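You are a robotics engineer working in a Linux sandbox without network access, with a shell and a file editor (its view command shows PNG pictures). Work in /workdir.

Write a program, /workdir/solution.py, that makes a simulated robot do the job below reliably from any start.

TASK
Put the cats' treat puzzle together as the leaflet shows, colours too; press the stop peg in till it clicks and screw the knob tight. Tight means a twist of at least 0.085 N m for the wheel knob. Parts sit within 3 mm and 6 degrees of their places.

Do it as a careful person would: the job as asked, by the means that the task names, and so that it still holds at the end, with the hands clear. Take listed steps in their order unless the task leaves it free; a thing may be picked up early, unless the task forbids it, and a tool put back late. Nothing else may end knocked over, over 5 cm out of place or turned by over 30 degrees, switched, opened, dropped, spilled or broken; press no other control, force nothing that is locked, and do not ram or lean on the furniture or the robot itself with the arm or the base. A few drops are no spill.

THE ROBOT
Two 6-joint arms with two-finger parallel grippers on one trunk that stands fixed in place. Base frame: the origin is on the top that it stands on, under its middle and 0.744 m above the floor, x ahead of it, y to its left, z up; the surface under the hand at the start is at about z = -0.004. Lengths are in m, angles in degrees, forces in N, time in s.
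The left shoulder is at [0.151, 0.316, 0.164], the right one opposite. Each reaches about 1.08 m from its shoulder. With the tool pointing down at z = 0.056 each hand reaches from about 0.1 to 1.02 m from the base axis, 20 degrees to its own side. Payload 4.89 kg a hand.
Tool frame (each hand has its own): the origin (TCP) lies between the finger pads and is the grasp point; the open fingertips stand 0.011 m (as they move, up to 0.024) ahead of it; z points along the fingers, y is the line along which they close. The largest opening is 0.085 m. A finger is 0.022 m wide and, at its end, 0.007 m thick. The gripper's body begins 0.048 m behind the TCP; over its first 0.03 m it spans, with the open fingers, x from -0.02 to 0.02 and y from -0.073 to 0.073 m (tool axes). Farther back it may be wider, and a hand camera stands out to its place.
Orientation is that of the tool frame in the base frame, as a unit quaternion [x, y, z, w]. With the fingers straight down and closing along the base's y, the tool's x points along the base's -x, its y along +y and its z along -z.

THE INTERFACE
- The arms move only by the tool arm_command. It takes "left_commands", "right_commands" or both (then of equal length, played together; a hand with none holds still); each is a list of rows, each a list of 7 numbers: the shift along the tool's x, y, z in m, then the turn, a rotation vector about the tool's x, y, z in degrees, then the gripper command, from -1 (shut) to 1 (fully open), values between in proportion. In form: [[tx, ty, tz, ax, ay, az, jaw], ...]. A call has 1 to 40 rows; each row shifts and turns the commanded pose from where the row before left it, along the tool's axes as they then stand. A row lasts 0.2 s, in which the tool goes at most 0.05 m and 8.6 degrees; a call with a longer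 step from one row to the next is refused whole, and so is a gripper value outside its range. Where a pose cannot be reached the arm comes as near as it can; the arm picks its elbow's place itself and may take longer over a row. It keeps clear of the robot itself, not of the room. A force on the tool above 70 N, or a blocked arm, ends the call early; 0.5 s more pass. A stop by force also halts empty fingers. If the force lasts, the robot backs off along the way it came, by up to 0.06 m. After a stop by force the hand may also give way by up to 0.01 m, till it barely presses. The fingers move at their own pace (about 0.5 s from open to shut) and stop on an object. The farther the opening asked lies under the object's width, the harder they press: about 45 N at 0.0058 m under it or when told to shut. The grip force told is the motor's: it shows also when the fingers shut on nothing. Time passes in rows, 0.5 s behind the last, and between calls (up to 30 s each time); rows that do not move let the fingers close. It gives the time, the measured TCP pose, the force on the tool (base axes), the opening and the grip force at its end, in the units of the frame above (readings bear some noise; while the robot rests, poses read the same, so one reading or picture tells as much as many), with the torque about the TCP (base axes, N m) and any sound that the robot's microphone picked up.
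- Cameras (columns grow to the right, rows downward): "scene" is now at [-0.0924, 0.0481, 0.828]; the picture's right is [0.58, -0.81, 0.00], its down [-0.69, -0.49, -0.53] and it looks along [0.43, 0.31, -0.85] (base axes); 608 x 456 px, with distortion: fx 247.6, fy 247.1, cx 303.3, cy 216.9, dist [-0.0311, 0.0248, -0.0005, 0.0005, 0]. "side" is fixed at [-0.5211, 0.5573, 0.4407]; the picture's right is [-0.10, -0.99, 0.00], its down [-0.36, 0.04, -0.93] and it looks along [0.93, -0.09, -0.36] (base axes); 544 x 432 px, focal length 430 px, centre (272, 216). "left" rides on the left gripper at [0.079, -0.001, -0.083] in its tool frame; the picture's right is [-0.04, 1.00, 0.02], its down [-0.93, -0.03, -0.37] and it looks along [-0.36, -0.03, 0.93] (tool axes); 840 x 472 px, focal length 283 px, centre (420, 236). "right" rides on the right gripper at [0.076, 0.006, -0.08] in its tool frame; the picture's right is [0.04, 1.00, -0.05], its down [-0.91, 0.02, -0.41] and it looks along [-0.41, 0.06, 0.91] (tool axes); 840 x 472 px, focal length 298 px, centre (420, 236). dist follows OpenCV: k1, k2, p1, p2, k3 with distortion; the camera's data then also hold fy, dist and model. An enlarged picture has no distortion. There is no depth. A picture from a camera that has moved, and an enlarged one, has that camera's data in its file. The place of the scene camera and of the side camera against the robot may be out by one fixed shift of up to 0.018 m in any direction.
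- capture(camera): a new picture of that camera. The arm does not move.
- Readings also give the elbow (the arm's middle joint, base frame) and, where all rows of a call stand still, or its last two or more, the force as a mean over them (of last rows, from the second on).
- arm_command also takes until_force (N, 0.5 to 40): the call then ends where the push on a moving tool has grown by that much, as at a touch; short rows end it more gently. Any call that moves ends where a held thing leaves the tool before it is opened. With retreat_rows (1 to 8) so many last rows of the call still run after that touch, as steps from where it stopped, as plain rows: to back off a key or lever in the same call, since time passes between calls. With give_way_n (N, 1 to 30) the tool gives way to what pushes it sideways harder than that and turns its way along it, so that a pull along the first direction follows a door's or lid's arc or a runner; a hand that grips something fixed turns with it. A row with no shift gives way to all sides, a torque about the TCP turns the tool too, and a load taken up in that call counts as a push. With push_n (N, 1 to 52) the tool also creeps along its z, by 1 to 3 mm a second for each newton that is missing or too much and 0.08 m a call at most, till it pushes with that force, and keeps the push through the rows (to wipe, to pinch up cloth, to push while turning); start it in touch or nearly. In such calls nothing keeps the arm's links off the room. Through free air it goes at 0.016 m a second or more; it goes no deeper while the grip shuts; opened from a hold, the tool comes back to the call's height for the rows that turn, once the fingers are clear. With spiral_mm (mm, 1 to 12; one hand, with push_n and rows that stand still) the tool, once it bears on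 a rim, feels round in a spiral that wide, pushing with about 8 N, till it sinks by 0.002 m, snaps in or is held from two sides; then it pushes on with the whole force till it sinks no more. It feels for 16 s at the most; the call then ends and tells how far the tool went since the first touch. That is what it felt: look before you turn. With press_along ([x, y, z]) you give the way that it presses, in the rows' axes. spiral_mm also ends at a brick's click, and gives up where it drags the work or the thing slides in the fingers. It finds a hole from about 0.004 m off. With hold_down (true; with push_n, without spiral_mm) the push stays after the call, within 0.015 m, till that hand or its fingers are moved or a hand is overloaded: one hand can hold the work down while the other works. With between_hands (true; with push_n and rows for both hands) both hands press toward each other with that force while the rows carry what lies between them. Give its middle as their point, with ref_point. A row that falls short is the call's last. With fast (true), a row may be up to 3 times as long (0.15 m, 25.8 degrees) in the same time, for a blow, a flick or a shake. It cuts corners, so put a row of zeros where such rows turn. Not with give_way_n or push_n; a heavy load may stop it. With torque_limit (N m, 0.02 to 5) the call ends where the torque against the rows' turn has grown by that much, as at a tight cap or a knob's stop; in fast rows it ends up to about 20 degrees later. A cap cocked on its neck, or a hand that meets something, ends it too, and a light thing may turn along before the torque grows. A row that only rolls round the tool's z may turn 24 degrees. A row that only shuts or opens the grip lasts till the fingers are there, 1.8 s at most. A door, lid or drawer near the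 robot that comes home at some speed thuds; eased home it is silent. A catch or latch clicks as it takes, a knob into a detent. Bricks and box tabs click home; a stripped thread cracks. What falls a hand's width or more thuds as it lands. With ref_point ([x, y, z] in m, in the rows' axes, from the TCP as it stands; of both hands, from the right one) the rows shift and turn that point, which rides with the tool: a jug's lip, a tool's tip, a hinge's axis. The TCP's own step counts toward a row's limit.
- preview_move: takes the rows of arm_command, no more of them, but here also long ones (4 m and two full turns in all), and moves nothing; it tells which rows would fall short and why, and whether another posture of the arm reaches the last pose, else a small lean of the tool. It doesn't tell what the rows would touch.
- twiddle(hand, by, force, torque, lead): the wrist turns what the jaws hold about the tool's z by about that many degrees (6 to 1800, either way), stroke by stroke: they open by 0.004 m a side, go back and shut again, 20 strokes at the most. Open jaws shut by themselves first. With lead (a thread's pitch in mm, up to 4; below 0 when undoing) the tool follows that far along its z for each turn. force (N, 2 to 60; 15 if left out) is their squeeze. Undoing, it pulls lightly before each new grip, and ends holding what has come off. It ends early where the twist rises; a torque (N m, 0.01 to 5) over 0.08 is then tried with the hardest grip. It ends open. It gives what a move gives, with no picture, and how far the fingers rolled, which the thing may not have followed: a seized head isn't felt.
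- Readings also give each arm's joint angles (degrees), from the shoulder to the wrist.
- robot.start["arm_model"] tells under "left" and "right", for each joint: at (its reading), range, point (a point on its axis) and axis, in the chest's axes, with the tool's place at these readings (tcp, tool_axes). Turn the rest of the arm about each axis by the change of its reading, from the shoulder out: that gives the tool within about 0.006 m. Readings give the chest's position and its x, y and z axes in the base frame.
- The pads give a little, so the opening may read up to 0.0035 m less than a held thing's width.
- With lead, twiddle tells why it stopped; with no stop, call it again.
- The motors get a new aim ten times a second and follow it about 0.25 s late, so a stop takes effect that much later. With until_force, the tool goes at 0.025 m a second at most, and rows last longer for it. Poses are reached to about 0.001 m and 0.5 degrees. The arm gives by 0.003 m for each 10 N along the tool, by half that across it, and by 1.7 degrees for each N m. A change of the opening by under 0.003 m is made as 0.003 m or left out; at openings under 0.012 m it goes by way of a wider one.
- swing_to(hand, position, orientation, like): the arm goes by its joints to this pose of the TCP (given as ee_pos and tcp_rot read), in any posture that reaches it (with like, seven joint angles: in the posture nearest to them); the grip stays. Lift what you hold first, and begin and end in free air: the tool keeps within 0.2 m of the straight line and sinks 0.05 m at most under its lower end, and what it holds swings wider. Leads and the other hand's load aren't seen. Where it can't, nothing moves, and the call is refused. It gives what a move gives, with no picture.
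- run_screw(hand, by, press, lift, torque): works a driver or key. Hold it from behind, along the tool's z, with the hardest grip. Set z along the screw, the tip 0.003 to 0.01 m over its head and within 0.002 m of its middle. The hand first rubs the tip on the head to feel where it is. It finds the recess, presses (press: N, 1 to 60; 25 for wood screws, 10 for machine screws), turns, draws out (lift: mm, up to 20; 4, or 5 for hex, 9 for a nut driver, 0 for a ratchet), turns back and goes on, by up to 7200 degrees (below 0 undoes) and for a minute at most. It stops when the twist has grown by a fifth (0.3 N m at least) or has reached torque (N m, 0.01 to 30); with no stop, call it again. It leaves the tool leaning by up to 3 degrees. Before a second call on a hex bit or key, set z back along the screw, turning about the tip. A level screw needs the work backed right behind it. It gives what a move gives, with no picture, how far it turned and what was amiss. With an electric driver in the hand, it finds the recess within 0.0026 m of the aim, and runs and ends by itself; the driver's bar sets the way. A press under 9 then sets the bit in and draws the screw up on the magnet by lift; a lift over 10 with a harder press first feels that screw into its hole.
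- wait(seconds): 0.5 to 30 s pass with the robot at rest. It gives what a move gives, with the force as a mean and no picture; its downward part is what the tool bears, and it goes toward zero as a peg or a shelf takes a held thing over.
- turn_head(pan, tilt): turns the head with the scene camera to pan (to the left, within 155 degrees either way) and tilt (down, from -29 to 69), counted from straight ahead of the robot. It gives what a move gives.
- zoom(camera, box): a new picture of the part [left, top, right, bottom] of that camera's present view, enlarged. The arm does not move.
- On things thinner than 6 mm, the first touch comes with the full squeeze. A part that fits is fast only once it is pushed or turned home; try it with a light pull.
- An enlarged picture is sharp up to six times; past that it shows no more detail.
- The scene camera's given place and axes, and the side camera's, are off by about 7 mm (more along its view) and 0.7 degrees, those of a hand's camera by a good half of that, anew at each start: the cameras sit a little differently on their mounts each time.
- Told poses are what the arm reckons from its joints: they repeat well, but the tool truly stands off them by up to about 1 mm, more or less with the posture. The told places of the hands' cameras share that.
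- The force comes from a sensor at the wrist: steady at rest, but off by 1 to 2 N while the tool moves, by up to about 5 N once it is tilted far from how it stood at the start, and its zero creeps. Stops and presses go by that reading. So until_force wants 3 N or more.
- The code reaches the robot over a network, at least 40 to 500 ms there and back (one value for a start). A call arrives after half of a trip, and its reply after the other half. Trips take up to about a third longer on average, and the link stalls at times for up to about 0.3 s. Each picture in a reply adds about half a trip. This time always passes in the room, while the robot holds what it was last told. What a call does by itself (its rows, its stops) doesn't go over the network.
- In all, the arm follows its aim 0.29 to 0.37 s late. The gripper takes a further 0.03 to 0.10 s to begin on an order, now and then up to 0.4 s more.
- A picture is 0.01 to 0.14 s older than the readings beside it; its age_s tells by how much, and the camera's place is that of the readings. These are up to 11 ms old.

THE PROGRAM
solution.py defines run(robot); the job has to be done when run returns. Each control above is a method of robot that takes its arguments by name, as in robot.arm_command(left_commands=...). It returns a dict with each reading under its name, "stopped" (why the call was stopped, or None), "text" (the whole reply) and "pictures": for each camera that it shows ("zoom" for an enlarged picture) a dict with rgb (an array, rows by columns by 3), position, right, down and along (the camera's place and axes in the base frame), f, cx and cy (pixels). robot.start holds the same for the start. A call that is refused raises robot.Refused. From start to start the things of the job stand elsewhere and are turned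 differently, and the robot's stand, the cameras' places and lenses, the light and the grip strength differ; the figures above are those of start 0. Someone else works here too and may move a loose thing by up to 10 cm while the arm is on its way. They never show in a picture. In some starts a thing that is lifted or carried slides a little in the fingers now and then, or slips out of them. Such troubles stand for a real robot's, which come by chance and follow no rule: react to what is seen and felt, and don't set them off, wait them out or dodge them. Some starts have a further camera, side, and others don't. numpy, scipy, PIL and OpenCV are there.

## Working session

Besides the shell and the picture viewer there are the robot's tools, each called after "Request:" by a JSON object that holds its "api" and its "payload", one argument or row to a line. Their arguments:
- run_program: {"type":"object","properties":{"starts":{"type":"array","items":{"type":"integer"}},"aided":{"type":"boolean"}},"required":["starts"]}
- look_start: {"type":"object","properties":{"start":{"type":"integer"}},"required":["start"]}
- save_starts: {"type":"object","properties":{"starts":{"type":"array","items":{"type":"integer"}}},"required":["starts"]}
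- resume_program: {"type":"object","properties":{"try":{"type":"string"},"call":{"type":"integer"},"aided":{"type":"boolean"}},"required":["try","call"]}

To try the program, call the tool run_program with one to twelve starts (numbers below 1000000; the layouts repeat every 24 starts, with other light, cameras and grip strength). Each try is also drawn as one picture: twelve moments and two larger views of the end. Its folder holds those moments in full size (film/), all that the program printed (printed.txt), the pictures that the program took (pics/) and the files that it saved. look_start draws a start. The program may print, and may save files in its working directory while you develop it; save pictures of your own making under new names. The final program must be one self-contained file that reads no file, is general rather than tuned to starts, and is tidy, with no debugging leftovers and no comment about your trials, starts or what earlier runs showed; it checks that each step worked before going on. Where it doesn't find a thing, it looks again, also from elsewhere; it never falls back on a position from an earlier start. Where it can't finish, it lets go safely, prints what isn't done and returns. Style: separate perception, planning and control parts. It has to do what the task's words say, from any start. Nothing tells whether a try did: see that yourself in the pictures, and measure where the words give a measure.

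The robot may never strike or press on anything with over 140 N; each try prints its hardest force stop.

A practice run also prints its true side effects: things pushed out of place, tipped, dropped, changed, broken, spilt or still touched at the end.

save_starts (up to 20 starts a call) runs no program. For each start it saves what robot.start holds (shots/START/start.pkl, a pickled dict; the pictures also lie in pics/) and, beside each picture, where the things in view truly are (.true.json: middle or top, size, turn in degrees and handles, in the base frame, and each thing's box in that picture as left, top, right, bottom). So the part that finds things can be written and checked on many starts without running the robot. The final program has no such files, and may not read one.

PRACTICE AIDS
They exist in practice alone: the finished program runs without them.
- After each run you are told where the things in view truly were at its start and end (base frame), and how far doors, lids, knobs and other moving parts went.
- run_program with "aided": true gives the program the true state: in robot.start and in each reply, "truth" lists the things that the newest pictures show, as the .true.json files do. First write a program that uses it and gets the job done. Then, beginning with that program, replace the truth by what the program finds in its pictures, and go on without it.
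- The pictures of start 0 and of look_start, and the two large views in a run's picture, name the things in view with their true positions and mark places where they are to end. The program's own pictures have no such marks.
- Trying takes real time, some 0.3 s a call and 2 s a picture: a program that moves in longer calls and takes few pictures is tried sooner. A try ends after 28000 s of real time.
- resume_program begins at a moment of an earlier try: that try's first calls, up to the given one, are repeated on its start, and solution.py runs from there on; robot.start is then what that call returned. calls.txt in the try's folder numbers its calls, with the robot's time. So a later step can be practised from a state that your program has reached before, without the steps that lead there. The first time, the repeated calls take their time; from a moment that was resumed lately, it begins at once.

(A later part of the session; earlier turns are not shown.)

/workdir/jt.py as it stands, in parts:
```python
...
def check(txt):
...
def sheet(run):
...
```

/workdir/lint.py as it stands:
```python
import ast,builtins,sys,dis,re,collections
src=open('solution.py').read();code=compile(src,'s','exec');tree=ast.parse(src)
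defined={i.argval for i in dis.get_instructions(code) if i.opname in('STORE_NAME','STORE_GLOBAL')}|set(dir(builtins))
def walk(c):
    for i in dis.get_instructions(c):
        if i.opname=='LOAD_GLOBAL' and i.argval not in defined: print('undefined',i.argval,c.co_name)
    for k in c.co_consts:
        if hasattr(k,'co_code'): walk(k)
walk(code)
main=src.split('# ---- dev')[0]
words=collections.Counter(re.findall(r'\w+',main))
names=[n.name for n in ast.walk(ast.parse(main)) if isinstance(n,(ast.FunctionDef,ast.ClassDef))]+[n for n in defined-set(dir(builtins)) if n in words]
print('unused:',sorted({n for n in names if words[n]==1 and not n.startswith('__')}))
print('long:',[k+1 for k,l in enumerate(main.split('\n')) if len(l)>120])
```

Request:
{"api": "run_program", "payload": {
  "starts": [134,135,136,137,138,139,140,141,142,143,144,145]
}}

```text
start 134: the program ran to its end; ended at 876 s after 480 calls; force stops 0; side effects: none; picture: runs/058_start134/film.png
truly, at the start (base frame, m): puzzle board middle [0.409, 0.344, 0.018], turned -129.0 degrees; blue slider middle [0.157, 0.04, 0.008], turned 134.0 degrees; treat cup middle [0.373, 0.51, 0.006], turned -155.0 degrees; blue dome middle [0.692, 0.653, 0.009], turned -164.0 degrees; yellow slider middle [0.118, 0.117, 0.008], turned -157.0 degrees; treat cup middle [0.605, 0.47, 0.006], turned -114.0 degrees; yellow dome middle [0.228, 0.122, 0.009], turned -153.0 degrees; red slider middle [0.494, 0.585, 0.008], turned -145.0 degrees; treat cup middle [0.485, 0.68, 0.006], turned -170.0 degrees; red dome middle [0.622, 0.573, 0.009], turned -169.0 degrees; treat wheel middle [0.279, 0.061, 0.001], turned -137.0 degrees; stop peg middle [0.184, 0.368, 0.006], turned -135.0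 degrees; wheel knob middle [0.075, 0.05, 0.0], turned -166.0 degrees; puzzle leaflet middle [0.657, 0.256, 0.119], turned -133.0 degrees
truly, at the end (base frame, m): puzzle board middle [0.407, 0.344, 0.018], turned -130.0 degrees; blue slider middle [0.429, 0.447, 0.034], turned -132.0 degrees; treat cup middle [0.424, 0.298, 0.02], turned -150.0 degrees; blue dome middle [0.467, 0.35, 0.045], turned 169.0 degrees; yellow slider middle [0.396, 0.409, 0.034], turned -130.0 degrees; treat cup middle [0.467, 0.35, 0.02], turned -107.0 degrees; yellow dome middle [0.424, 0.298, 0.045], turned -104.0 degrees; red slider middle [0.365, 0.371, 0.034], turned -131.0 degrees; treat cup middle [0.511, 0.402, 0.02], turned 164.0 degrees; red dome middle [0.51, 0.402, 0.045], turned -178.0 degrees; treat wheel middle [0.376, 0.24, 0.026], turned -131.0 degrees; stop peg middle [0.331, 0.329, 0.02], turned -35.0 degrees; wheel knob middle [0.377, 0.24, 0.044], turned -93.0 degrees
The puzzle is together.

start 135: the program ran to its end; ended at 824 s after 499 calls; force stops 0; side effects: none; picture: runs/058_start135/film.png
truly, at the start (base frame, m): puzzle board middle [0.4, 0.386, 0.026], turned -130.0 degrees; red slider middle [0.535, 0.533, 0.016], turned -73.0 degrees; treat cup middle [0.091, 0.29, 0.014], turned -122.0 degrees; red dome middle [0.484, 0.585, 0.017], turned -137.0 degrees; yellow slider middle [0.419, 0.635, 0.016], turned -166.0 degrees; treat cup middle [0.133, 0.04, 0.014], turned -100.0 degrees; yellow dome middle [0.629, 0.485, 0.017], turned -113.0 degrees; blue slider middle [0.237, 0.252, 0.016], turned -108.0 degrees; treat cup middle [0.481, 0.744, 0.014], turned -94.0 degrees; blue dome middle [0.548, 0.721, 0.017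], turned -145.0 degrees; treat wheel middle [0.32, 0.17, 0.008], turned -130.0 degrees; stop peg middle [0.164, 0.135, 0.014], turned -165.0 degrees; wheel knob middle [0.029, 0.106, 0.008], turned -148.0 degrees; puzzle leaflet middle [0.656, 0.202, 0.124], turned -121.0 degrees
truly, at the end (base frame, m): puzzle board middle [0.398, 0.386, 0.026], turned -131.0 degrees; red slider middle [0.423, 0.492, 0.042], turned -131.0 degrees; treat cup middle [0.462, 0.39, 0.028], turned 2.0 degrees; red dome middle [0.462, 0.39, 0.054], turned -169.0 degrees; yellow slider middle [0.389, 0.453, 0.042], turned -131.0 degrees; treat cup middle [0.508, 0.442, 0.028], turned 52.0 degrees; yellow dome middle [0.416, 0.337, 0.054], turned -111.0 degrees; blue slider middle [0.356, 0.415, 0.042], turned -131.0 degrees; treat cup middle [0.416, 0.337, 0.028], turned -139.0 degrees; blue dome middle [0.508, 0.443, 0.054], turned -170.0 degrees; treat wheel middle [0.364, 0.28, 0.034], turned -131.0 degrees; stop peg middle [0.319, 0.373, 0.028], turned -68.0 degrees; wheel knob middle [0.364, 0.279, 0.053], turned -109.0 degrees
red slider: the red slider is not where it was
steel cup: the left arm stopped short: stopped in row 6 (left hand): the held thing left the tool; the commanded pose is now the measured one
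steel cup: the steel cup slipped out of the fingers
The puzzle is together.

start 136: the program ran to its end; ended at 845 s after 475 calls; force stops 0; side effects: none; picture: runs/058_start136/film.png
truly, at the start (base frame, m): puzzle board middle [0.312, 0.315, 0.025], turned -128.0 degrees; blue slider middle [0.136, -0.065, 0.015], turned 29.0 degrees; treat cup middle [0.29, 0.535, 0.013], turned -146.0 degrees; blue dome middle [0.45, 0.729, 0.016], turned -92.0 degrees; yellow slider middle [0.168, 0.147, 0.015], turned 64.0 degrees; treat cup middle [0.475, 0.42, 0.013], turned -163.0 degrees; yellow dome middle [0.082, 0.274, 0.016], turned -127.0 degrees; red slider middle [0.54, 0.546, 0.015], turned -113.0 degrees; treat cup middle [0.406, 0.627, 0.013], turned -119.0 degrees; red dome middle [0.545, 0.377, 0.016], turned -145.0 degrees; treat wheel middle [0.222, 0.056, 0.007], turned -93.0 degrees; stop peg middle [0.074, 0.121, 0.013], turned -135.0 degrees; wheel knob middle [0.001, 0.109, 0.007], turned -83.0 degrees; puzzle leaflet middle [0.497, 0.088, 0.126], turned -121.0 degrees
truly, at the end (base frame, m): puzzle board middle [0.314, 0.317, 0.025], turned -129.0 degrees; blue slider middle [0.335, 0.42, 0.04], turned 51.0 degrees; treat cup middle [0.333, 0.271, 0.027], turned 144.0 degrees; blue dome middle [0.377, 0.323, 0.051], turned -143.0 degrees; yellow slider middle [0.305, 0.381, 0.04], turned 50.0 degrees; treat cup middle [0.419, 0.376, 0.027], turned -171.0 degrees; yellow dome middle [0.334, 0.271, 0.051], turned -61.0 degrees; red slider middle [0.274, 0.343, 0.04], turned -129.0 degrees; treat cup middle [0.376, 0.323, 0.027], turned -158.0 degrees; red dome middle [0.418, 0.376, 0.051], turned -169.0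 degrees; treat wheel middle [0.286, 0.213, 0.033], turned -129.0 degrees; stop peg middle [0.239, 0.301, 0.027], turned -165.0 degrees; wheel knob middle [0.286, 0.213, 0.05], turned -172.0 degrees; puzzle leaflet middle [0.497, 0.088, 0.126], turned -121.0 degrees
The puzzle is together.

start 137: the program ran to its end; ended at 1022 s after 586 calls; force stops 0; side effects: none; picture: runs/058_start137/film.png
truly, at the start (base frame, m): puzzle board middle [0.388, 0.351, 0.024], turned -126.0 degrees; blue slider middle [0.208, 0.212, 0.014], turned -131.0 degrees; treat cup middle [0.143, 0.15, 0.012], turned -111.0 degrees; blue dome middle [0.575, 0.489, 0.014], turned -144.0 degrees; yellow slider middle [0.329, 0.541, 0.014], turned -153.0 degrees; treat cup middle [0.405, 0.62, 0.012], turned -137.0 degrees; yellow dome middle [0.501, 0.577, 0.014], turned -144.0 degrees; red slider middle [0.147, 0.286, 0.014], turned -106.0 degrees; treat cup middle [0.415, 0.779, 0.012], turned -122.0 degrees; red dome middle [0.541, 0.698, 0.014], turned -141.0 degrees; treat wheel middle [0.277, 0.147, 0.005], turned -140.0 degrees; stop peg middle [0.19, 0.056, 0.012], turned -136.0 degrees; wheel knob middle [0.048, 0.164, 0.005], turned -148.0 degrees; puzzle leaflet middle [0.634, 0.229, 0.129], turned -117.0 degrees
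truly, at the end (base frame, m): puzzle board middle [0.395, 0.346, 0.024], turned -129.0 degrees; blue slider middle [0.417, 0.456, 0.041], turned -129.0 degrees; treat cup middle [0.51, 0.411, 0.026], turned -41.0 degrees; blue dome middle [0.462, 0.353, 0.054], turned -122.0 degrees; yellow slider middle [0.384, 0.415, 0.041], turned -129.0 degrees; treat cup middle [0.415, 0.295, 0.026], turned 175.0 degrees; yellow dome middle [0.416, 0.295, 0.054], turned -171.0 degrees; red slider middle [0.349, 0.375, 0.041], turned -128.0 degrees; treat cup middle [0.463, 0.353, 0.026], turned -176.0 degrees; red dome middle [0.511, 0.41, 0.054], turned -165.0 degrees; treat wheel middle [0.364, 0.232, 0.033], turned -129.0 degrees; stop peg middle [0.312, 0.329, 0.027], turned 26.0 degrees; wheel knob middle [0.364, 0.232, 0.052], turned 158.0 degrees; puzzle leaflet middle [0.634, 0.229, 0.129], turned -117.0 degrees
The puzzle is together.

start 138: the program ran to its end; ended at 976 s after 511 calls; force stops 0; side effects: none; picture: runs/058_start138/film.png
truly, at the start (base frame, m): puzzle board middle [0.305, 0.397, 0.025], turned -119.0 degrees; red slider middle [0.029, 0.198, 0.015], turned -161.0 degrees; treat cup middle [0.392, 0.57, 0.013], turned -122.0 degrees; red dome middle [0.616, 0.467, 0.015], turned -160.0 degrees; yellow slider middle [0.096, 0.164, 0.015], turned -146.0 degrees; treat cup middle [0.495, 0.563, 0.013], turned -109.0 degrees; yellow dome middle [0.655, 0.671, 0.015], turned -164.0 degrees; blue slider middle [0.431, 0.705, 0.015], turned 94.0 degrees; treat cup middle [0.099, 0.264, 0.013], turned -163.0 degrees; blue dome middle [0.656, 0.533, 0.015], turned -125.0 degrees; treat wheel middle [0.196, 0.155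, 0.006], turned -122.0 degrees; stop peg middle [0.194, 0.047, 0.013], turned -163.0 degrees; wheel knob middle [0.055, -0.063, 0.006], turned -169.0 degrees; puzzle leaflet middle [0.522, 0.188, 0.14], turned -131.0 degrees
truly, at the end (base frame, m): puzzle board middle [0.303, 0.397, 0.025], turned -120.0 degrees; red slider middle [0.306, 0.507, 0.041], turned -120.0 degrees; treat cup middle [0.366, 0.414, 0.027], turned -138.0 degrees; red dome middle [0.366, 0.413, 0.053], turned 169.0 degrees; yellow slider middle [0.281, 0.462, 0.041], turned -122.0 degrees; treat cup middle [0.402, 0.476, 0.027], turned -109.0 degrees; yellow dome middle [0.329, 0.351, 0.053], turned -178.0 degrees; blue slider middle [0.255, 0.417, 0.041], turned 59.0 degrees; treat cup middle [0.33, 0.351, 0.027], turned -88.0 degrees; blue dome middle [0.401, 0.476, 0.053], turned -124.0 degrees; treat wheel middle [0.29, 0.284, 0.033], turned -120.0 degrees; stop peg middle [0.227, 0.368, 0.027], turned 142.0 degrees; wheel knob middle [0.29, 0.284, 0.052], turned -11.0 degrees; puzzle leaflet middle [0.522, 0.188, 0.14], turned -131.0 degrees
The puzzle is together.

start 139: the program ran to its end; ended at 818 s after 513 calls; force stops 0; side effects: none; picture: runs/058_start139/film.png
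truly, at the start (base frame, m): puzzle board middle [0.299, 0.201, 0.021], turned -97.0 degrees; blue slider middle [0.271, 0.593, 0.012], turned 39.0 degrees; treat cup middle [0.331, 0.415, 0.01], turned -131.0 degrees; blue dome middle [0.474, 0.464, 0.012], turned -99.0 degrees; yellow slider middle [0.194, 0.506, 0.012], turned -6.0 degrees; treat cup middle [0.218, -0.117, 0.01], turned -100.0 degrees; yellow dome middle [0.282, 0.499, 0.012], turned -55.0 degrees; red slider middle [0.171, -0.035, 0.012], turned -96.0 degrees; treat cup middle [0.257, -0.049, 0.01], turned -99.0 degrees; red dome middle [0.339, 0.683, 0.012], turned -90.0 degrees; treat wheel middle [0.34, -0.062, 0.004], turned -54.0 degrees; stop peg middle [0.311, -0.183, 0.01], turned -149.0 degrees; wheel knob middle [0.112, -0.099, 0.004], turned -117.0 degrees; puzzle leaflet middle [0.606, 0.083, 0.128], turned -88.0 degrees
truly, at the end (base frame, m): puzzle board middle [0.297, 0.202, 0.021], turned -98.0 degrees; blue slider middle [0.262, 0.297, 0.036], turned -98.0 degrees; treat cup middle [0.355, 0.304, 0.023], turned -154.0 degrees; blue dome middle [0.345, 0.239, 0.047], turned -141.0 degrees; yellow slider middle [0.255, 0.249, 0.036], turned -98.0 degrees; treat cup middle [0.336, 0.173, 0.023], turned -63.0 degrees; yellow dome middle [0.335, 0.173, 0.047], turned -67.0 degrees; red slider middle [0.249, 0.203, 0.036], turned 82.0 degrees; treat cup middle [0.345, 0.238, 0.023], turned -43.0 degrees; red dome middle [0.355, 0.304, 0.047], turned -145.0 degrees; treat wheel middle [0.326, 0.101, 0.029], turned -98.0 degrees; stop peg middle [0.242, 0.15, 0.023], turned 166.0 degrees; wheel knob middle [0.326, 0.101, 0.046], turned -161.0 degrees
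yellow slider: the yellow slider is not where it was
yellow dome: the left arm stopped short: stopped in row 15 (left hand): the held thing left the tool; the commanded pose is now the measured one
yellow dome: the yellow dome slipped out of the fingers
The puzzle is together.

start 140: the program ran to its end; ended at 913 s after 651 calls; force stops 0; side effects: none; picture: runs/058_start140/film.png
truly, at the start (base frame, m): puzzle board middle [0.27, 0.299, 0.017], turned -134.0 degrees; red slider middle [0.446, 0.422, 0.008], turned 136.0 degrees; treat cup middle [0.177, 0.093, 0.006], turned -81.0 degrees; red dome middle [0.421, 0.491, 0.008], turned -134.0 degrees; yellow slider middle [0.239, 0.578, 0.008], turned 108.0 degrees; treat cup middle [0.09, -0.025, 0.006], turned -134.0 degrees; yellow dome middle [0.041, 0.084, 0.008], turned -161.0 degrees; blue slider middle [0.522, 0.623, 0.008], turned 129.0 degrees; treat cup middle [0.35, 0.533, 0.006], turned -83.0 degrees; blue dome middle [0.392, 0.645, 0.008], turned -127.0 degrees; treat wheel middle [0.293, 0.028, 0.0], turned -124.0 degrees; stop peg middle [0.151, -0.071, 0.006], turned -152.0 degrees; wheel knob middle [0.088, -0.164, 0.0], turned -114.0 degrees; puzzle leaflet middle [0.606, 0.147, 0.135], turned -119.0 degrees
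truly, at the end (base frame, m): puzzle board middle [0.268, 0.299, 0.017], turned -135.0 degrees; red slider middle [0.297, 0.394, 0.032], turned 45.0 degrees; treat cup middle [0.373, 0.345, 0.019], turned -51.0 degrees; red dome middle [0.327, 0.3, 0.043], turned -168.0 degrees; yellow slider middle [0.264, 0.361, 0.032], turned 45.0 degrees; treat cup middle [0.281, 0.253, 0.019], turned -119.0 degrees; yellow dome middle [0.282, 0.253, 0.043], turned -98.0 degrees; blue slider middle [0.23, 0.328, 0.032], turned 44.0 degrees; treat cup middle [0.327, 0.299, 0.019], turned -128.0 degrees; blue dome middle [0.373, 0.345, 0.043], turned -173.0 degrees; treat wheel middle [0.23, 0.203, 0.024], turned -136.0 degrees; stop peg middle [0.194, 0.292, 0.019], turned -103.0 degrees; wheel knob middle [0.23, 0.203, 0.041], turned -56.0 degrees; puzzle leaflet middle [0.606, 0.147, 0.135], turned -119.0 degrees
yellow slider: the yellow slider slid in the fingers
yellow slider: the left arm stopped short: stopped in row 6 (left hand): the held thing left the tool; the commanded pose is now the measured one
yellow slider: the yellow slider slipped out of the fingers
blue slider: the blue slider is not where it was
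black stop peg: the black stop peg slid in the fingers
black stop peg: the black stop peg slid in the fingers
yellow dome: the left arm stopped short: stopped in row 3 (left hand): the held thing left the tool; the commanded pose is now the measured one
yellow dome: the yellow dome slipped out of the fingers
The puzzle is together.

start 141: the program ran to its end; ended at 877 s after 502 calls; force stops 0; side effects: none; picture: runs/058_start141/film.png
truly, at the start (base frame, m): puzzle board middle [0.293, 0.145, 0.017], turned -98.0 degrees; red slider middle [0.361, 0.491, 0.008], turned -85.0 degrees; treat cup middle [0.148, 0.188, 0.006], turned -109.0 degrees; red dome middle [0.114, -0.181, 0.009], turned -99.0 degrees; yellow slider middle [0.17, -0.226, 0.008], turned -97.0 degrees; treat cup middle [0.337, 0.324, 0.006], turned -111.0 degrees; yellow dome middle [0.412, 0.355, 0.009], turned -125.0 degrees; blue slider middle [0.183, -0.093, 0.008], turned -105.0 degrees; treat cup middle [0.181, 0.425, 0.006], turned -62.0 degrees; blue dome middle [0.385, 0.583, 0.009], turned -112.0 degrees; treat wheel middle [0.292, -0.136, 0.0], turned -106.0 degrees; stop peg middle [0.235, -0.259, 0.006], turned -124.0 degrees; wheel knob middle [0.255, -0.398, 0.0], turned -71.0 degrees; puzzle leaflet middle [0.576, 0.076, 0.116], turned -81.0 degrees
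truly, at the end (base frame, m): puzzle board middle [0.292, 0.145, 0.017], turned -98.0 degrees; red slider middle [0.258, 0.242, 0.033], turned -96.0 degrees; treat cup middle [0.34, 0.181, 0.02], turned -72.0 degrees; red dome middle [0.34, 0.182, 0.044], turned -64.0 degrees; yellow slider middle [0.252, 0.194, 0.033], turned -96.0 degrees; treat cup middle [0.35, 0.247, 0.02], turned -163.0 degrees; yellow dome middle [0.332, 0.115, 0.044], turned 137.0 degrees; blue slider middle [0.245, 0.146, 0.033], turned -97.0 degrees; treat cup middle [0.332, 0.115, 0.02], turned 153.0 degrees; blue dome middle [0.35, 0.248, 0.044], turned -165.0 degrees; treat wheel middle [0.321, 0.042, 0.025], turned -98.0 degrees; stop peg middle [0.237, 0.093, 0.02], turned -153.0 degrees; wheel knob middle [0.321, 0.043, 0.043], turned 72.0 degrees
The puzzle is together.

start 142: the program ran to its end; ended at 915 s after 499 calls; force stops 0; side effects: none; picture: runs/058_start142/film.png
truly, at the start (base frame, m): puzzle board middle [0.384, 0.227, 0.025], turned -146.0 degrees; blue slider middle [0.156, 0.308, 0.015], turned -136.0 degrees; treat cup middle [0.377, 0.588, 0.014], turned -164.0 degrees; blue dome middle [0.494, 0.422, 0.016], turned -149.0 degrees; yellow slider middle [0.434, 0.481, 0.015], turned 174.0 degrees; treat cup middle [0.023, 0.176, 0.014], turned -150.0 degrees; yellow dome middle [0.489, 0.565, 0.016], turned -143.0 degrees; red slider middle [0.098, 0.268, 0.015], turned -86.0 degrees; treat cup middle [0.543, 0.493, 0.014], turned -156.0 degrees; red dome middle [0.613, 0.663, 0.016], turned -128.0 degrees; treat wheel middle [0.217, 0.045, 0.008], turned -174.0 degrees; stop peg middle [0.112, 0.021, 0.014], turned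 -116.0 degrees; wheel knob middle [0.082, 0.114, 0.008], turned -116.0 degrees; puzzle leaflet middle [0.622, 0.122, 0.136], turned -149.0 degrees
truly, at the end (base frame, m): puzzle board middle [0.349, 0.286, 0.025], turned -147.0 degrees; blue slider middle [0.399, 0.374, 0.04], turned -150.0 degrees; treat cup middle [0.462, 0.309, 0.027], turned 154.0 degrees; blue dome middle [0.407, 0.273, 0.05], turned -162.0 degrees; yellow slider middle [0.358, 0.348, 0.04], turned -146.0 degrees; treat cup middle [0.352, 0.238, 0.027], turned -102.0 degrees; yellow dome middle [0.353, 0.238, 0.05], turned 172.0 degrees; red slider middle [0.319, 0.322, 0.04], turned 33.0 degrees; treat cup middle [0.407, 0.274, 0.027], turned 176.0 degrees; red dome middle [0.462, 0.309, 0.05], turned -156.0 degrees; treat wheel middle [0.293, 0.2, 0.032], turned -147.0 degrees; stop peg middle [0.276, 0.294, 0.027], turned -79.0 degrees; wheel knob middle [0.292, 0.2, 0.049], turned -49.0 degrees
The puzzle is together.

start 143: the program ran to its end; ended at 860 s after 510 calls; force stops 0; side effects: none; picture: runs/058_start143/film.png
truly, at the start (base frame, m): puzzle board middle [0.38, 0.338, 0.024], turned -147.0 degrees; yellow slider middle [0.166, 0.215, 0.014], turned 52.0 degrees; treat cup middle [0.506, 0.49, 0.013], turned -133.0 degrees; yellow dome middle [0.562, 0.551, 0.015], turned -173.0 degrees; blue slider middle [0.045, 0.107, 0.014], turned 33.0 degrees; treat cup middle [0.437, 0.636, 0.013], turned -107.0 degrees; blue dome middle [0.106, 0.305, 0.015], turned -167.0 degrees; red slider middle [0.287, 0.544, 0.014], turned -26.0 degrees; treat cup middle [0.522, 0.702, 0.013], turned -136.0 degrees; red dome middle [0.165, 0.018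, 0.015], turned -145.0 degrees; treat wheel middle [0.225, 0.074, 0.007], turned -116.0 degrees; stop peg middle [0.6, 0.751, 0.013], turned -130.0 degrees; wheel knob middle [0.078, -0.044, 0.007], turned -125.0 degrees; puzzle leaflet middle [0.578, 0.142, 0.125], turned -121.0 degrees
truly, at the end (base frame, m): puzzle board middle [0.379, 0.338, 0.024], turned -147.0 degrees; yellow slider middle [0.428, 0.425, 0.039], turned 33.0 degrees; treat cup middle [0.437, 0.325, 0.026], turned -159.0 degrees; yellow dome middle [0.437, 0.325, 0.049], turned 159.0 degrees; blue slider middle [0.388, 0.399, 0.039], turned 32.0 degrees; treat cup middle [0.492, 0.361, 0.026], turned -148.0 degrees; blue dome middle [0.382, 0.291, 0.049], turned 163.0 degrees; red slider middle [0.349, 0.375, 0.039], turned -148.0 degrees; treat cup middle [0.382, 0.291, 0.026], turned -179.0 degrees; red dome middle [0.492, 0.36, 0.049], turned 9.0 degrees; treat wheel middle [0.322, 0.252, 0.031], turned -148.0 degrees; stop peg middle [0.306, 0.346, 0.026], turned -139.0 degrees; wheel knob middle [0.322, 0.252, 0.048], turned 2.0 degrees; puzzle leaflet middle [0.578, 0.142, 0.125], turned -121.0 degrees
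steel cup: the steel cup is not where it was
green wheel: the left arm stopped short: stopped in row 5 (left hand): the held thing left the tool; the commanded pose is now the measured one
green wheel: the green wheel slipped out of the fingers
The puzzle is together.

start 144: the program ran to its end; ended at 931 s after 608 calls; force stops 0; side effects: none; picture: runs/058_start144/film.png
truly, at the start (base frame, m): puzzle board middle [0.391, 0.407, 0.024], turned -124.0 degrees; blue slider middle [0.18, 0.08, 0.014], turned -177.0 degrees; treat cup middle [0.265, 0.048, 0.011], turned -135.0 degrees; blue dome middle [0.41, 0.684, 0.014], turned -142.0 degrees; yellow slider middle [0.087, 0.276, 0.014], turned -127.0 degrees; treat cup middle [0.668, 0.463, 0.011], turned -104.0 degrees; yellow dome middle [0.698, 0.601, 0.014], turned -134.0 degrees; red slider middle [0.208, 0.256, 0.014], turned -126.0 degrees; treat cup middle [0.452, 0.752, 0.011], turned -126.0 degrees; red dome middle [0.69, 0.766, 0.014], turned -118.0 degrees; treat wheel middle [0.306, 0.181, 0.005], turned -123.0 degrees; stop peg middle [0.516, 0.569, 0.011], turned -106.0 degrees; wheel knob middle [0.044, 0.181, 0.005], turned 173.0 degrees; puzzle leaflet middle [0.56, 0.138, 0.123], turned -141.0 degrees
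truly, at the end (base frame, m): puzzle board middle [0.387, 0.406, 0.024], turned -126.0 degrees; blue slider middle [0.404, 0.518, 0.041], turned -128.0 degrees; treat cup middle [0.452, 0.416, 0.026], turned -111.0 degrees; blue dome middle [0.452, 0.416, 0.053], turned -178.0 degrees; yellow slider middle [0.372, 0.475, 0.041], turned -125.0 degrees; treat cup middle [0.409, 0.357, 0.026], turned -112.0 degrees; yellow dome middle [0.409, 0.357, 0.053], turned -156.0 degrees; red slider middle [0.34, 0.432, 0.041], turned -127.0 degrees; treat cup middle [0.495, 0.475, 0.026], turned -161.0 degrees; red dome middle [0.495, 0.474, 0.053], turned -139.0 degrees; treat wheel middle [0.361, 0.292, 0.032], turned -127.0 degrees; stop peg middle [0.306, 0.385, 0.026], turned -90.0 degrees; wheel knob middle [0.362, 0.292, 0.051], turned 112.0 degrees; puzzle leaflet middle [0.56, 0.138, 0.123], turned -141.0 degrees
steel cup: the left hand was stopped: stopped in row 7 (left hand): the force on the tool changed by as much as was asked; the commanded pose now lies on the row's line, as far along as the tool got
steel cup: the steel cup is not where it was
black knob: no black knob is to be seen
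The puzzle is together.

start 145: the program ran to its end; ended at 739 s after 466 calls; force stops 0; side effects: none; picture: runs/058_start145/film.png
truly, at the start (base frame, m): puzzle board middle [0.458, 0.379, 0.023], turned -132.0 degrees; yellow slider middle [0.589, 0.58, 0.013], turned 30.0 degrees; treat cup middle [0.682, 0.596, 0.011], turned -87.0 degrees; yellow dome middle [0.696, 0.691, 0.013], turned -131.0 degrees; blue slider middle [0.482, 0.618, 0.013], turned -58.0 degrees; treat cup middle [0.111, 0.202, 0.011], turned -177.0 degrees; blue dome middle [0.213, 0.225, 0.013], turned -150.0 degrees; red slider middle [0.094, 0.287, 0.013], turned -169.0 degrees; treat cup middle [0.542, 0.714, 0.011], turned -94.0 degrees; red dome middle [0.722, 0.502, 0.013], turned -108.0 degrees; treat wheel middle [0.295, 0.158, 0.004], turned -149.0 degrees; stop peg middle [0.184, 0.136, 0.011], turned -119.0 degrees; wheel knob middle [0.114, 0.062, 0.004], turned -132.0 degrees; puzzle leaflet middle [0.702, 0.188, 0.127], turned -126.0 degrees
truly, at the end (base frame, m): puzzle board middle [0.457, 0.379, 0.023], turned -132.0 degrees; yellow slider middle [0.485, 0.488, 0.04], turned 46.0 degrees; treat cup middle [0.523, 0.382, 0.025], turned -100.0 degrees; yellow dome middle [0.524, 0.382, 0.052], turned -143.0 degrees; blue slider middle [0.45, 0.45, 0.04], turned -134.0 degrees; treat cup middle [0.474, 0.327, 0.025], turned -116.0 degrees; blue dome middle [0.474, 0.328, 0.052], turned -133.0 degrees; red slider middle [0.412, 0.409, 0.04], turned -131.0 degrees; treat cup middle [0.573, 0.436, 0.025], turned -122.0 degrees; red dome middle [0.573, 0.436, 0.052], turned -61.0 degrees; treat wheel middle [0.42, 0.268, 0.032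], turned -133.0 degrees; stop peg middle [0.374, 0.366, 0.025], turned -32.0 degrees; wheel knob middle [0.419, 0.268, 0.051], turned -142.0 degrees
The puzzle is together.
```

```bash
cd /workdir && python3 - <<'E'
from jt import *
check('''134 byr 407 344 18 -130;429 447 34 -132;424 298 20;467 350 45;396 409 34 -130;467 350 20;424 298 45;365 371 34 -131;511 402 20;510 402 45;376 240 26 -131;331 329 20;377 240 44
135 ryb 398 386 26 -131;423 492 42 -131;462 390 28;462 390 54;389 453 42 -131;508 442 28;416 337 54;356 415 42 -131;416 337 28;508 443 54;364 280 34 -131;319 373 28;364 279 53
136 byr 314 317 25 -129;335 420 40 51;333 271 27;377 323 51;305 381 40 50;419 376 27;334 271 51;274 343 40 -129;376 323 27;418 376 51;286 213 33 -129;239 301 27;286 213 50
137 byr 395 346 24 -129;417 456 41 -129;510 411 26;462 353 54;384 415 41 -129;415 295 26;416 295 54;349 375 41 -128;463 353 26;511 410 54;364 232 33 -129;312 329 27;364 232 52
138 ryb 303 397 25 -120;306 507 41 -120;366 414 27;366 413 53;281 462 41 -122;402 476 27;329 351 53;255 417 41 59;330 351 27;401 476 53;290 284 33 -120;227 368 27;290 284 52
139 byr 297 202 21 -98;262 297 36 -98;355 304 23;345 239 47;255 249 36 -98;336 173 23;335 173 47;249 203 36 82;345 238 23;355 304 47;326 101 29 -98;242 150 23;326 101 46
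140 ryb 268 299 17 -135;297 394 32 45;373 345 19;327 300 43;264 361 32 45;281 253 19;282 253 43;230 328 32 44;327 299 19;373 345 43;230 203 24 -136;194 292 19;230 203 41
141 ryb 292 145 17 -98;258 242 33 -96;340 181 20;340 182 44;252 194 33 -96;350 247 20;332 115 44;245 146 33 -97;332 115 20;350 248 44;321 42 25 -98;237 93 20;321 43 43
142 byr 349 286 25 -147;399 374 40 -150;462 309 27;407 273 50;358 348 40 -146;352 238 27;353 238 50;319 322 40 33;407 274 27;462 309 50;293 200 32 -147;276 294 27;292 200 49
143 ybr 379 338 24 -147;428 425 39 33;437 325 26;437 325 49;388 399 39 32;492 361 26;382 291 49;349 375 39 -148;382 291 26;492 360 49;322 252 31 -148;306 346 26;322 252 48
144 byr 387 406 24 -126;404 518 41 -128;452 416 26;452 416 53;372 475 41 -125;409 357 26;409 357 53;340 432 41 -127;495 475 26;495 474 53;361 292 32 -127;306 385 26;362 292 51
145 ybr 457 379 23 -132;485 488 40 46;523 382 25;524 382 52;450 450 40 -134;474 327 25;474 328 52;412 409 40 -131;573 436 25;573 436 52;420 268 32 -133;374 366 25;419 268 51''')
sheet('058')
E
md5sum solution.py runs/055_start122/solution.py runs/058_start145/solution.py; python3 lint.py; grep -n -i -E "truth|pickle|open\(|imwrite|debug|# DEV" solution.py
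```

```text
134 slider 2.0 z+0.0 2° | peg 0.4 z-0.2 | cup 0.8 z-0.2 | dome 1.1 z-0.6 | wheel 0.8 z-0.0 1° | knob 0.3 z+0.5 byr/rby
135 slider 1.9 z-0.5 1° | peg 0.5 z-0.3 | cup 0.7 z-0.3 | dome 0.8 z-0.5 | wheel 0.7 z-0.3 1° | knob 0.3 z+0.7 ryb/bry
136 slider 1.7 z-0.9 1° | peg 0.2 z-0.2 | cup 0.6 z-0.2 | dome 1.3 z-1.5 | wheel 0.1 z+0.0 0° | knob 0.1 z-0.4 byr/rby
137 slider 1.8 z-0.5 1° | peg 0.4 z+0.6 | cup 0.6 z-0.4 | dome 1.5 z-0.3 | wheel 0.3 z+0.2 0° | knob 0.3 z+0.1 byr/rby
138 slider 1.7 z-0.8 2° | peg 0.1 z-0.3 | cup 0.9 z-0.3 | dome 1.3 z-1.0 | wheel 0.4 z-0.4 0° | knob 0.4 z+0.2 ryb/bry
139 slider 1.5 z-0.5 0° | peg 0.8 z-0.1 | cup 0.8 z-0.1 | dome 1.0 z-0.8 | wheel 0.2 z+0.2 0° | knob 0.2 z+0.2 byr/rby
140 slider 1.0 z-0.2 1° | peg 0.6 z-0.1 | cup 0.4 z-0.1 | dome 1.2 z-0.4 | wheel 0.2 z-0.6 1° | knob 0.2 z-0.3 ryb/bry
141 slider 1.6 z+0.3 2° | peg 0.3 z+0.9 | cup 0.7 z+0.9 | dome 1.0 z-0.1 | wheel 0.5 z+0.1 0° | knob 0.5 z+1.0 ryb/bry
142 slider 1.9 z-0.2 3° | peg 0.2 z-0.1 | cup 0.7 z-0.1 | dome 0.9 z-1.4 | wheel 0.7 z-0.6 0° | knob 0.3 z-0.3 byr/rby
143 slider 1.1 z-0.2 1° | peg 0.2 z-0.1 | cup 0.7 z-0.1 | dome 0.7 z-1.4 | wheel 0.2 z-0.6 1° | knob 0.2 z-0.3 ybr/ryb
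144 slider 1.9 z-0.2 2° | peg 0.5 z-0.4 | cup 0.7 z-0.4 | dome 1.5 z-0.8 | wheel 0.5 z-0.6 1° | knob 0.5 z-0.5 byr/rby
145 slider 2.0 z-0.3 2° | peg 0.2 z-0.4 | cup 0.5 z-0.4 | dome 0.7 z-0.9 | wheel 0.8 z+0.3 1° | knob 0.3 z+0.4 ybr/ryb
df8460d3fd4553c95eb97fa83d5a5947  solution.py
df8460d3fd4553c95eb97fa83d5a5947  runs/055_start122/solution.py
df8460d3fd4553c95eb97fa83d5a5947  runs/058_start145/solution.py
unused: ['run']
long: []
```

View /workdir/pics/m.png

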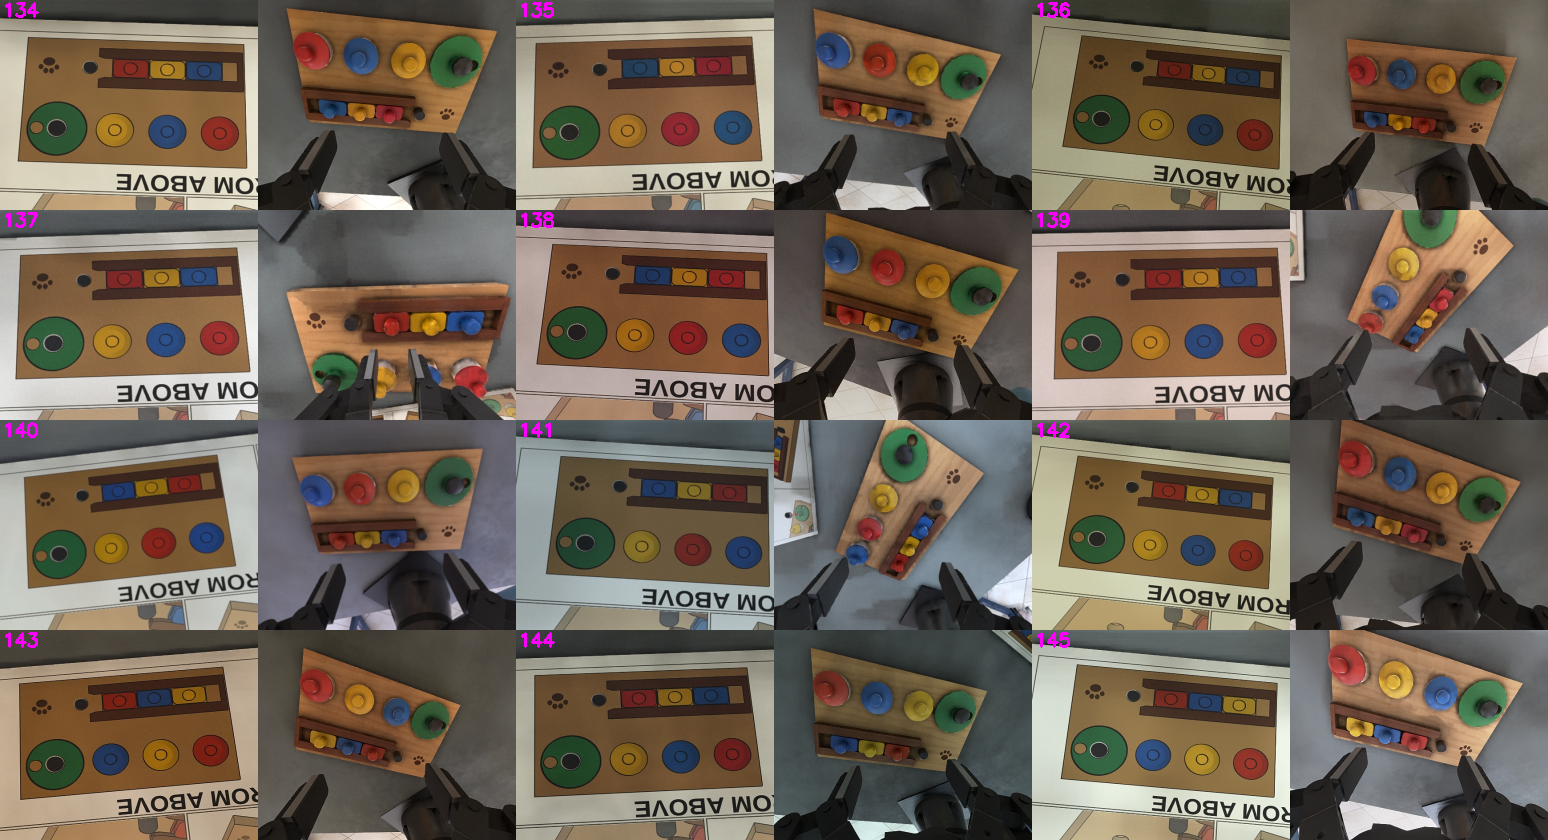

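View /workdir/runs/058_start142/film.png

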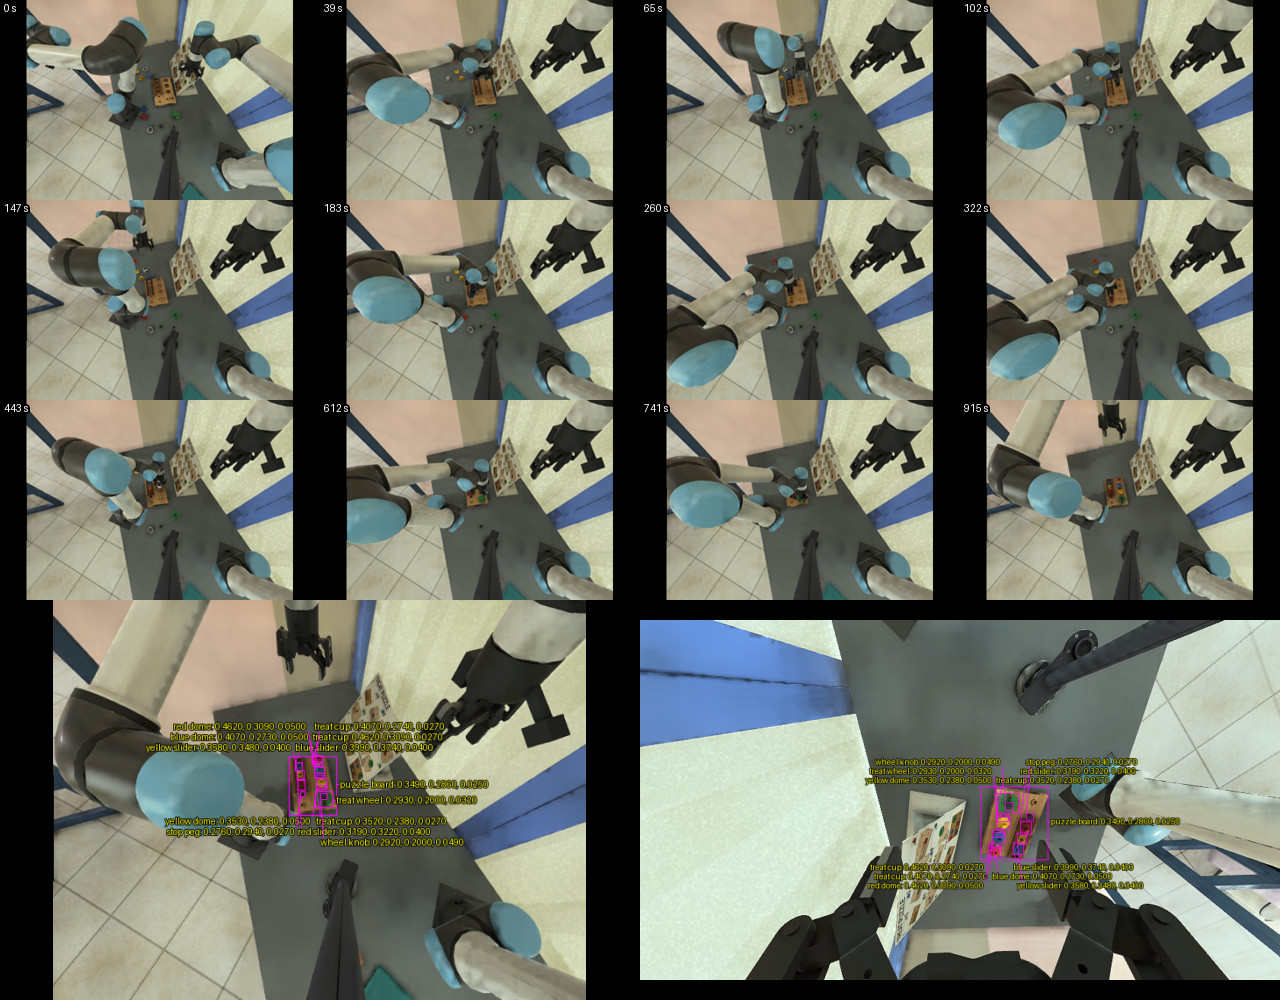

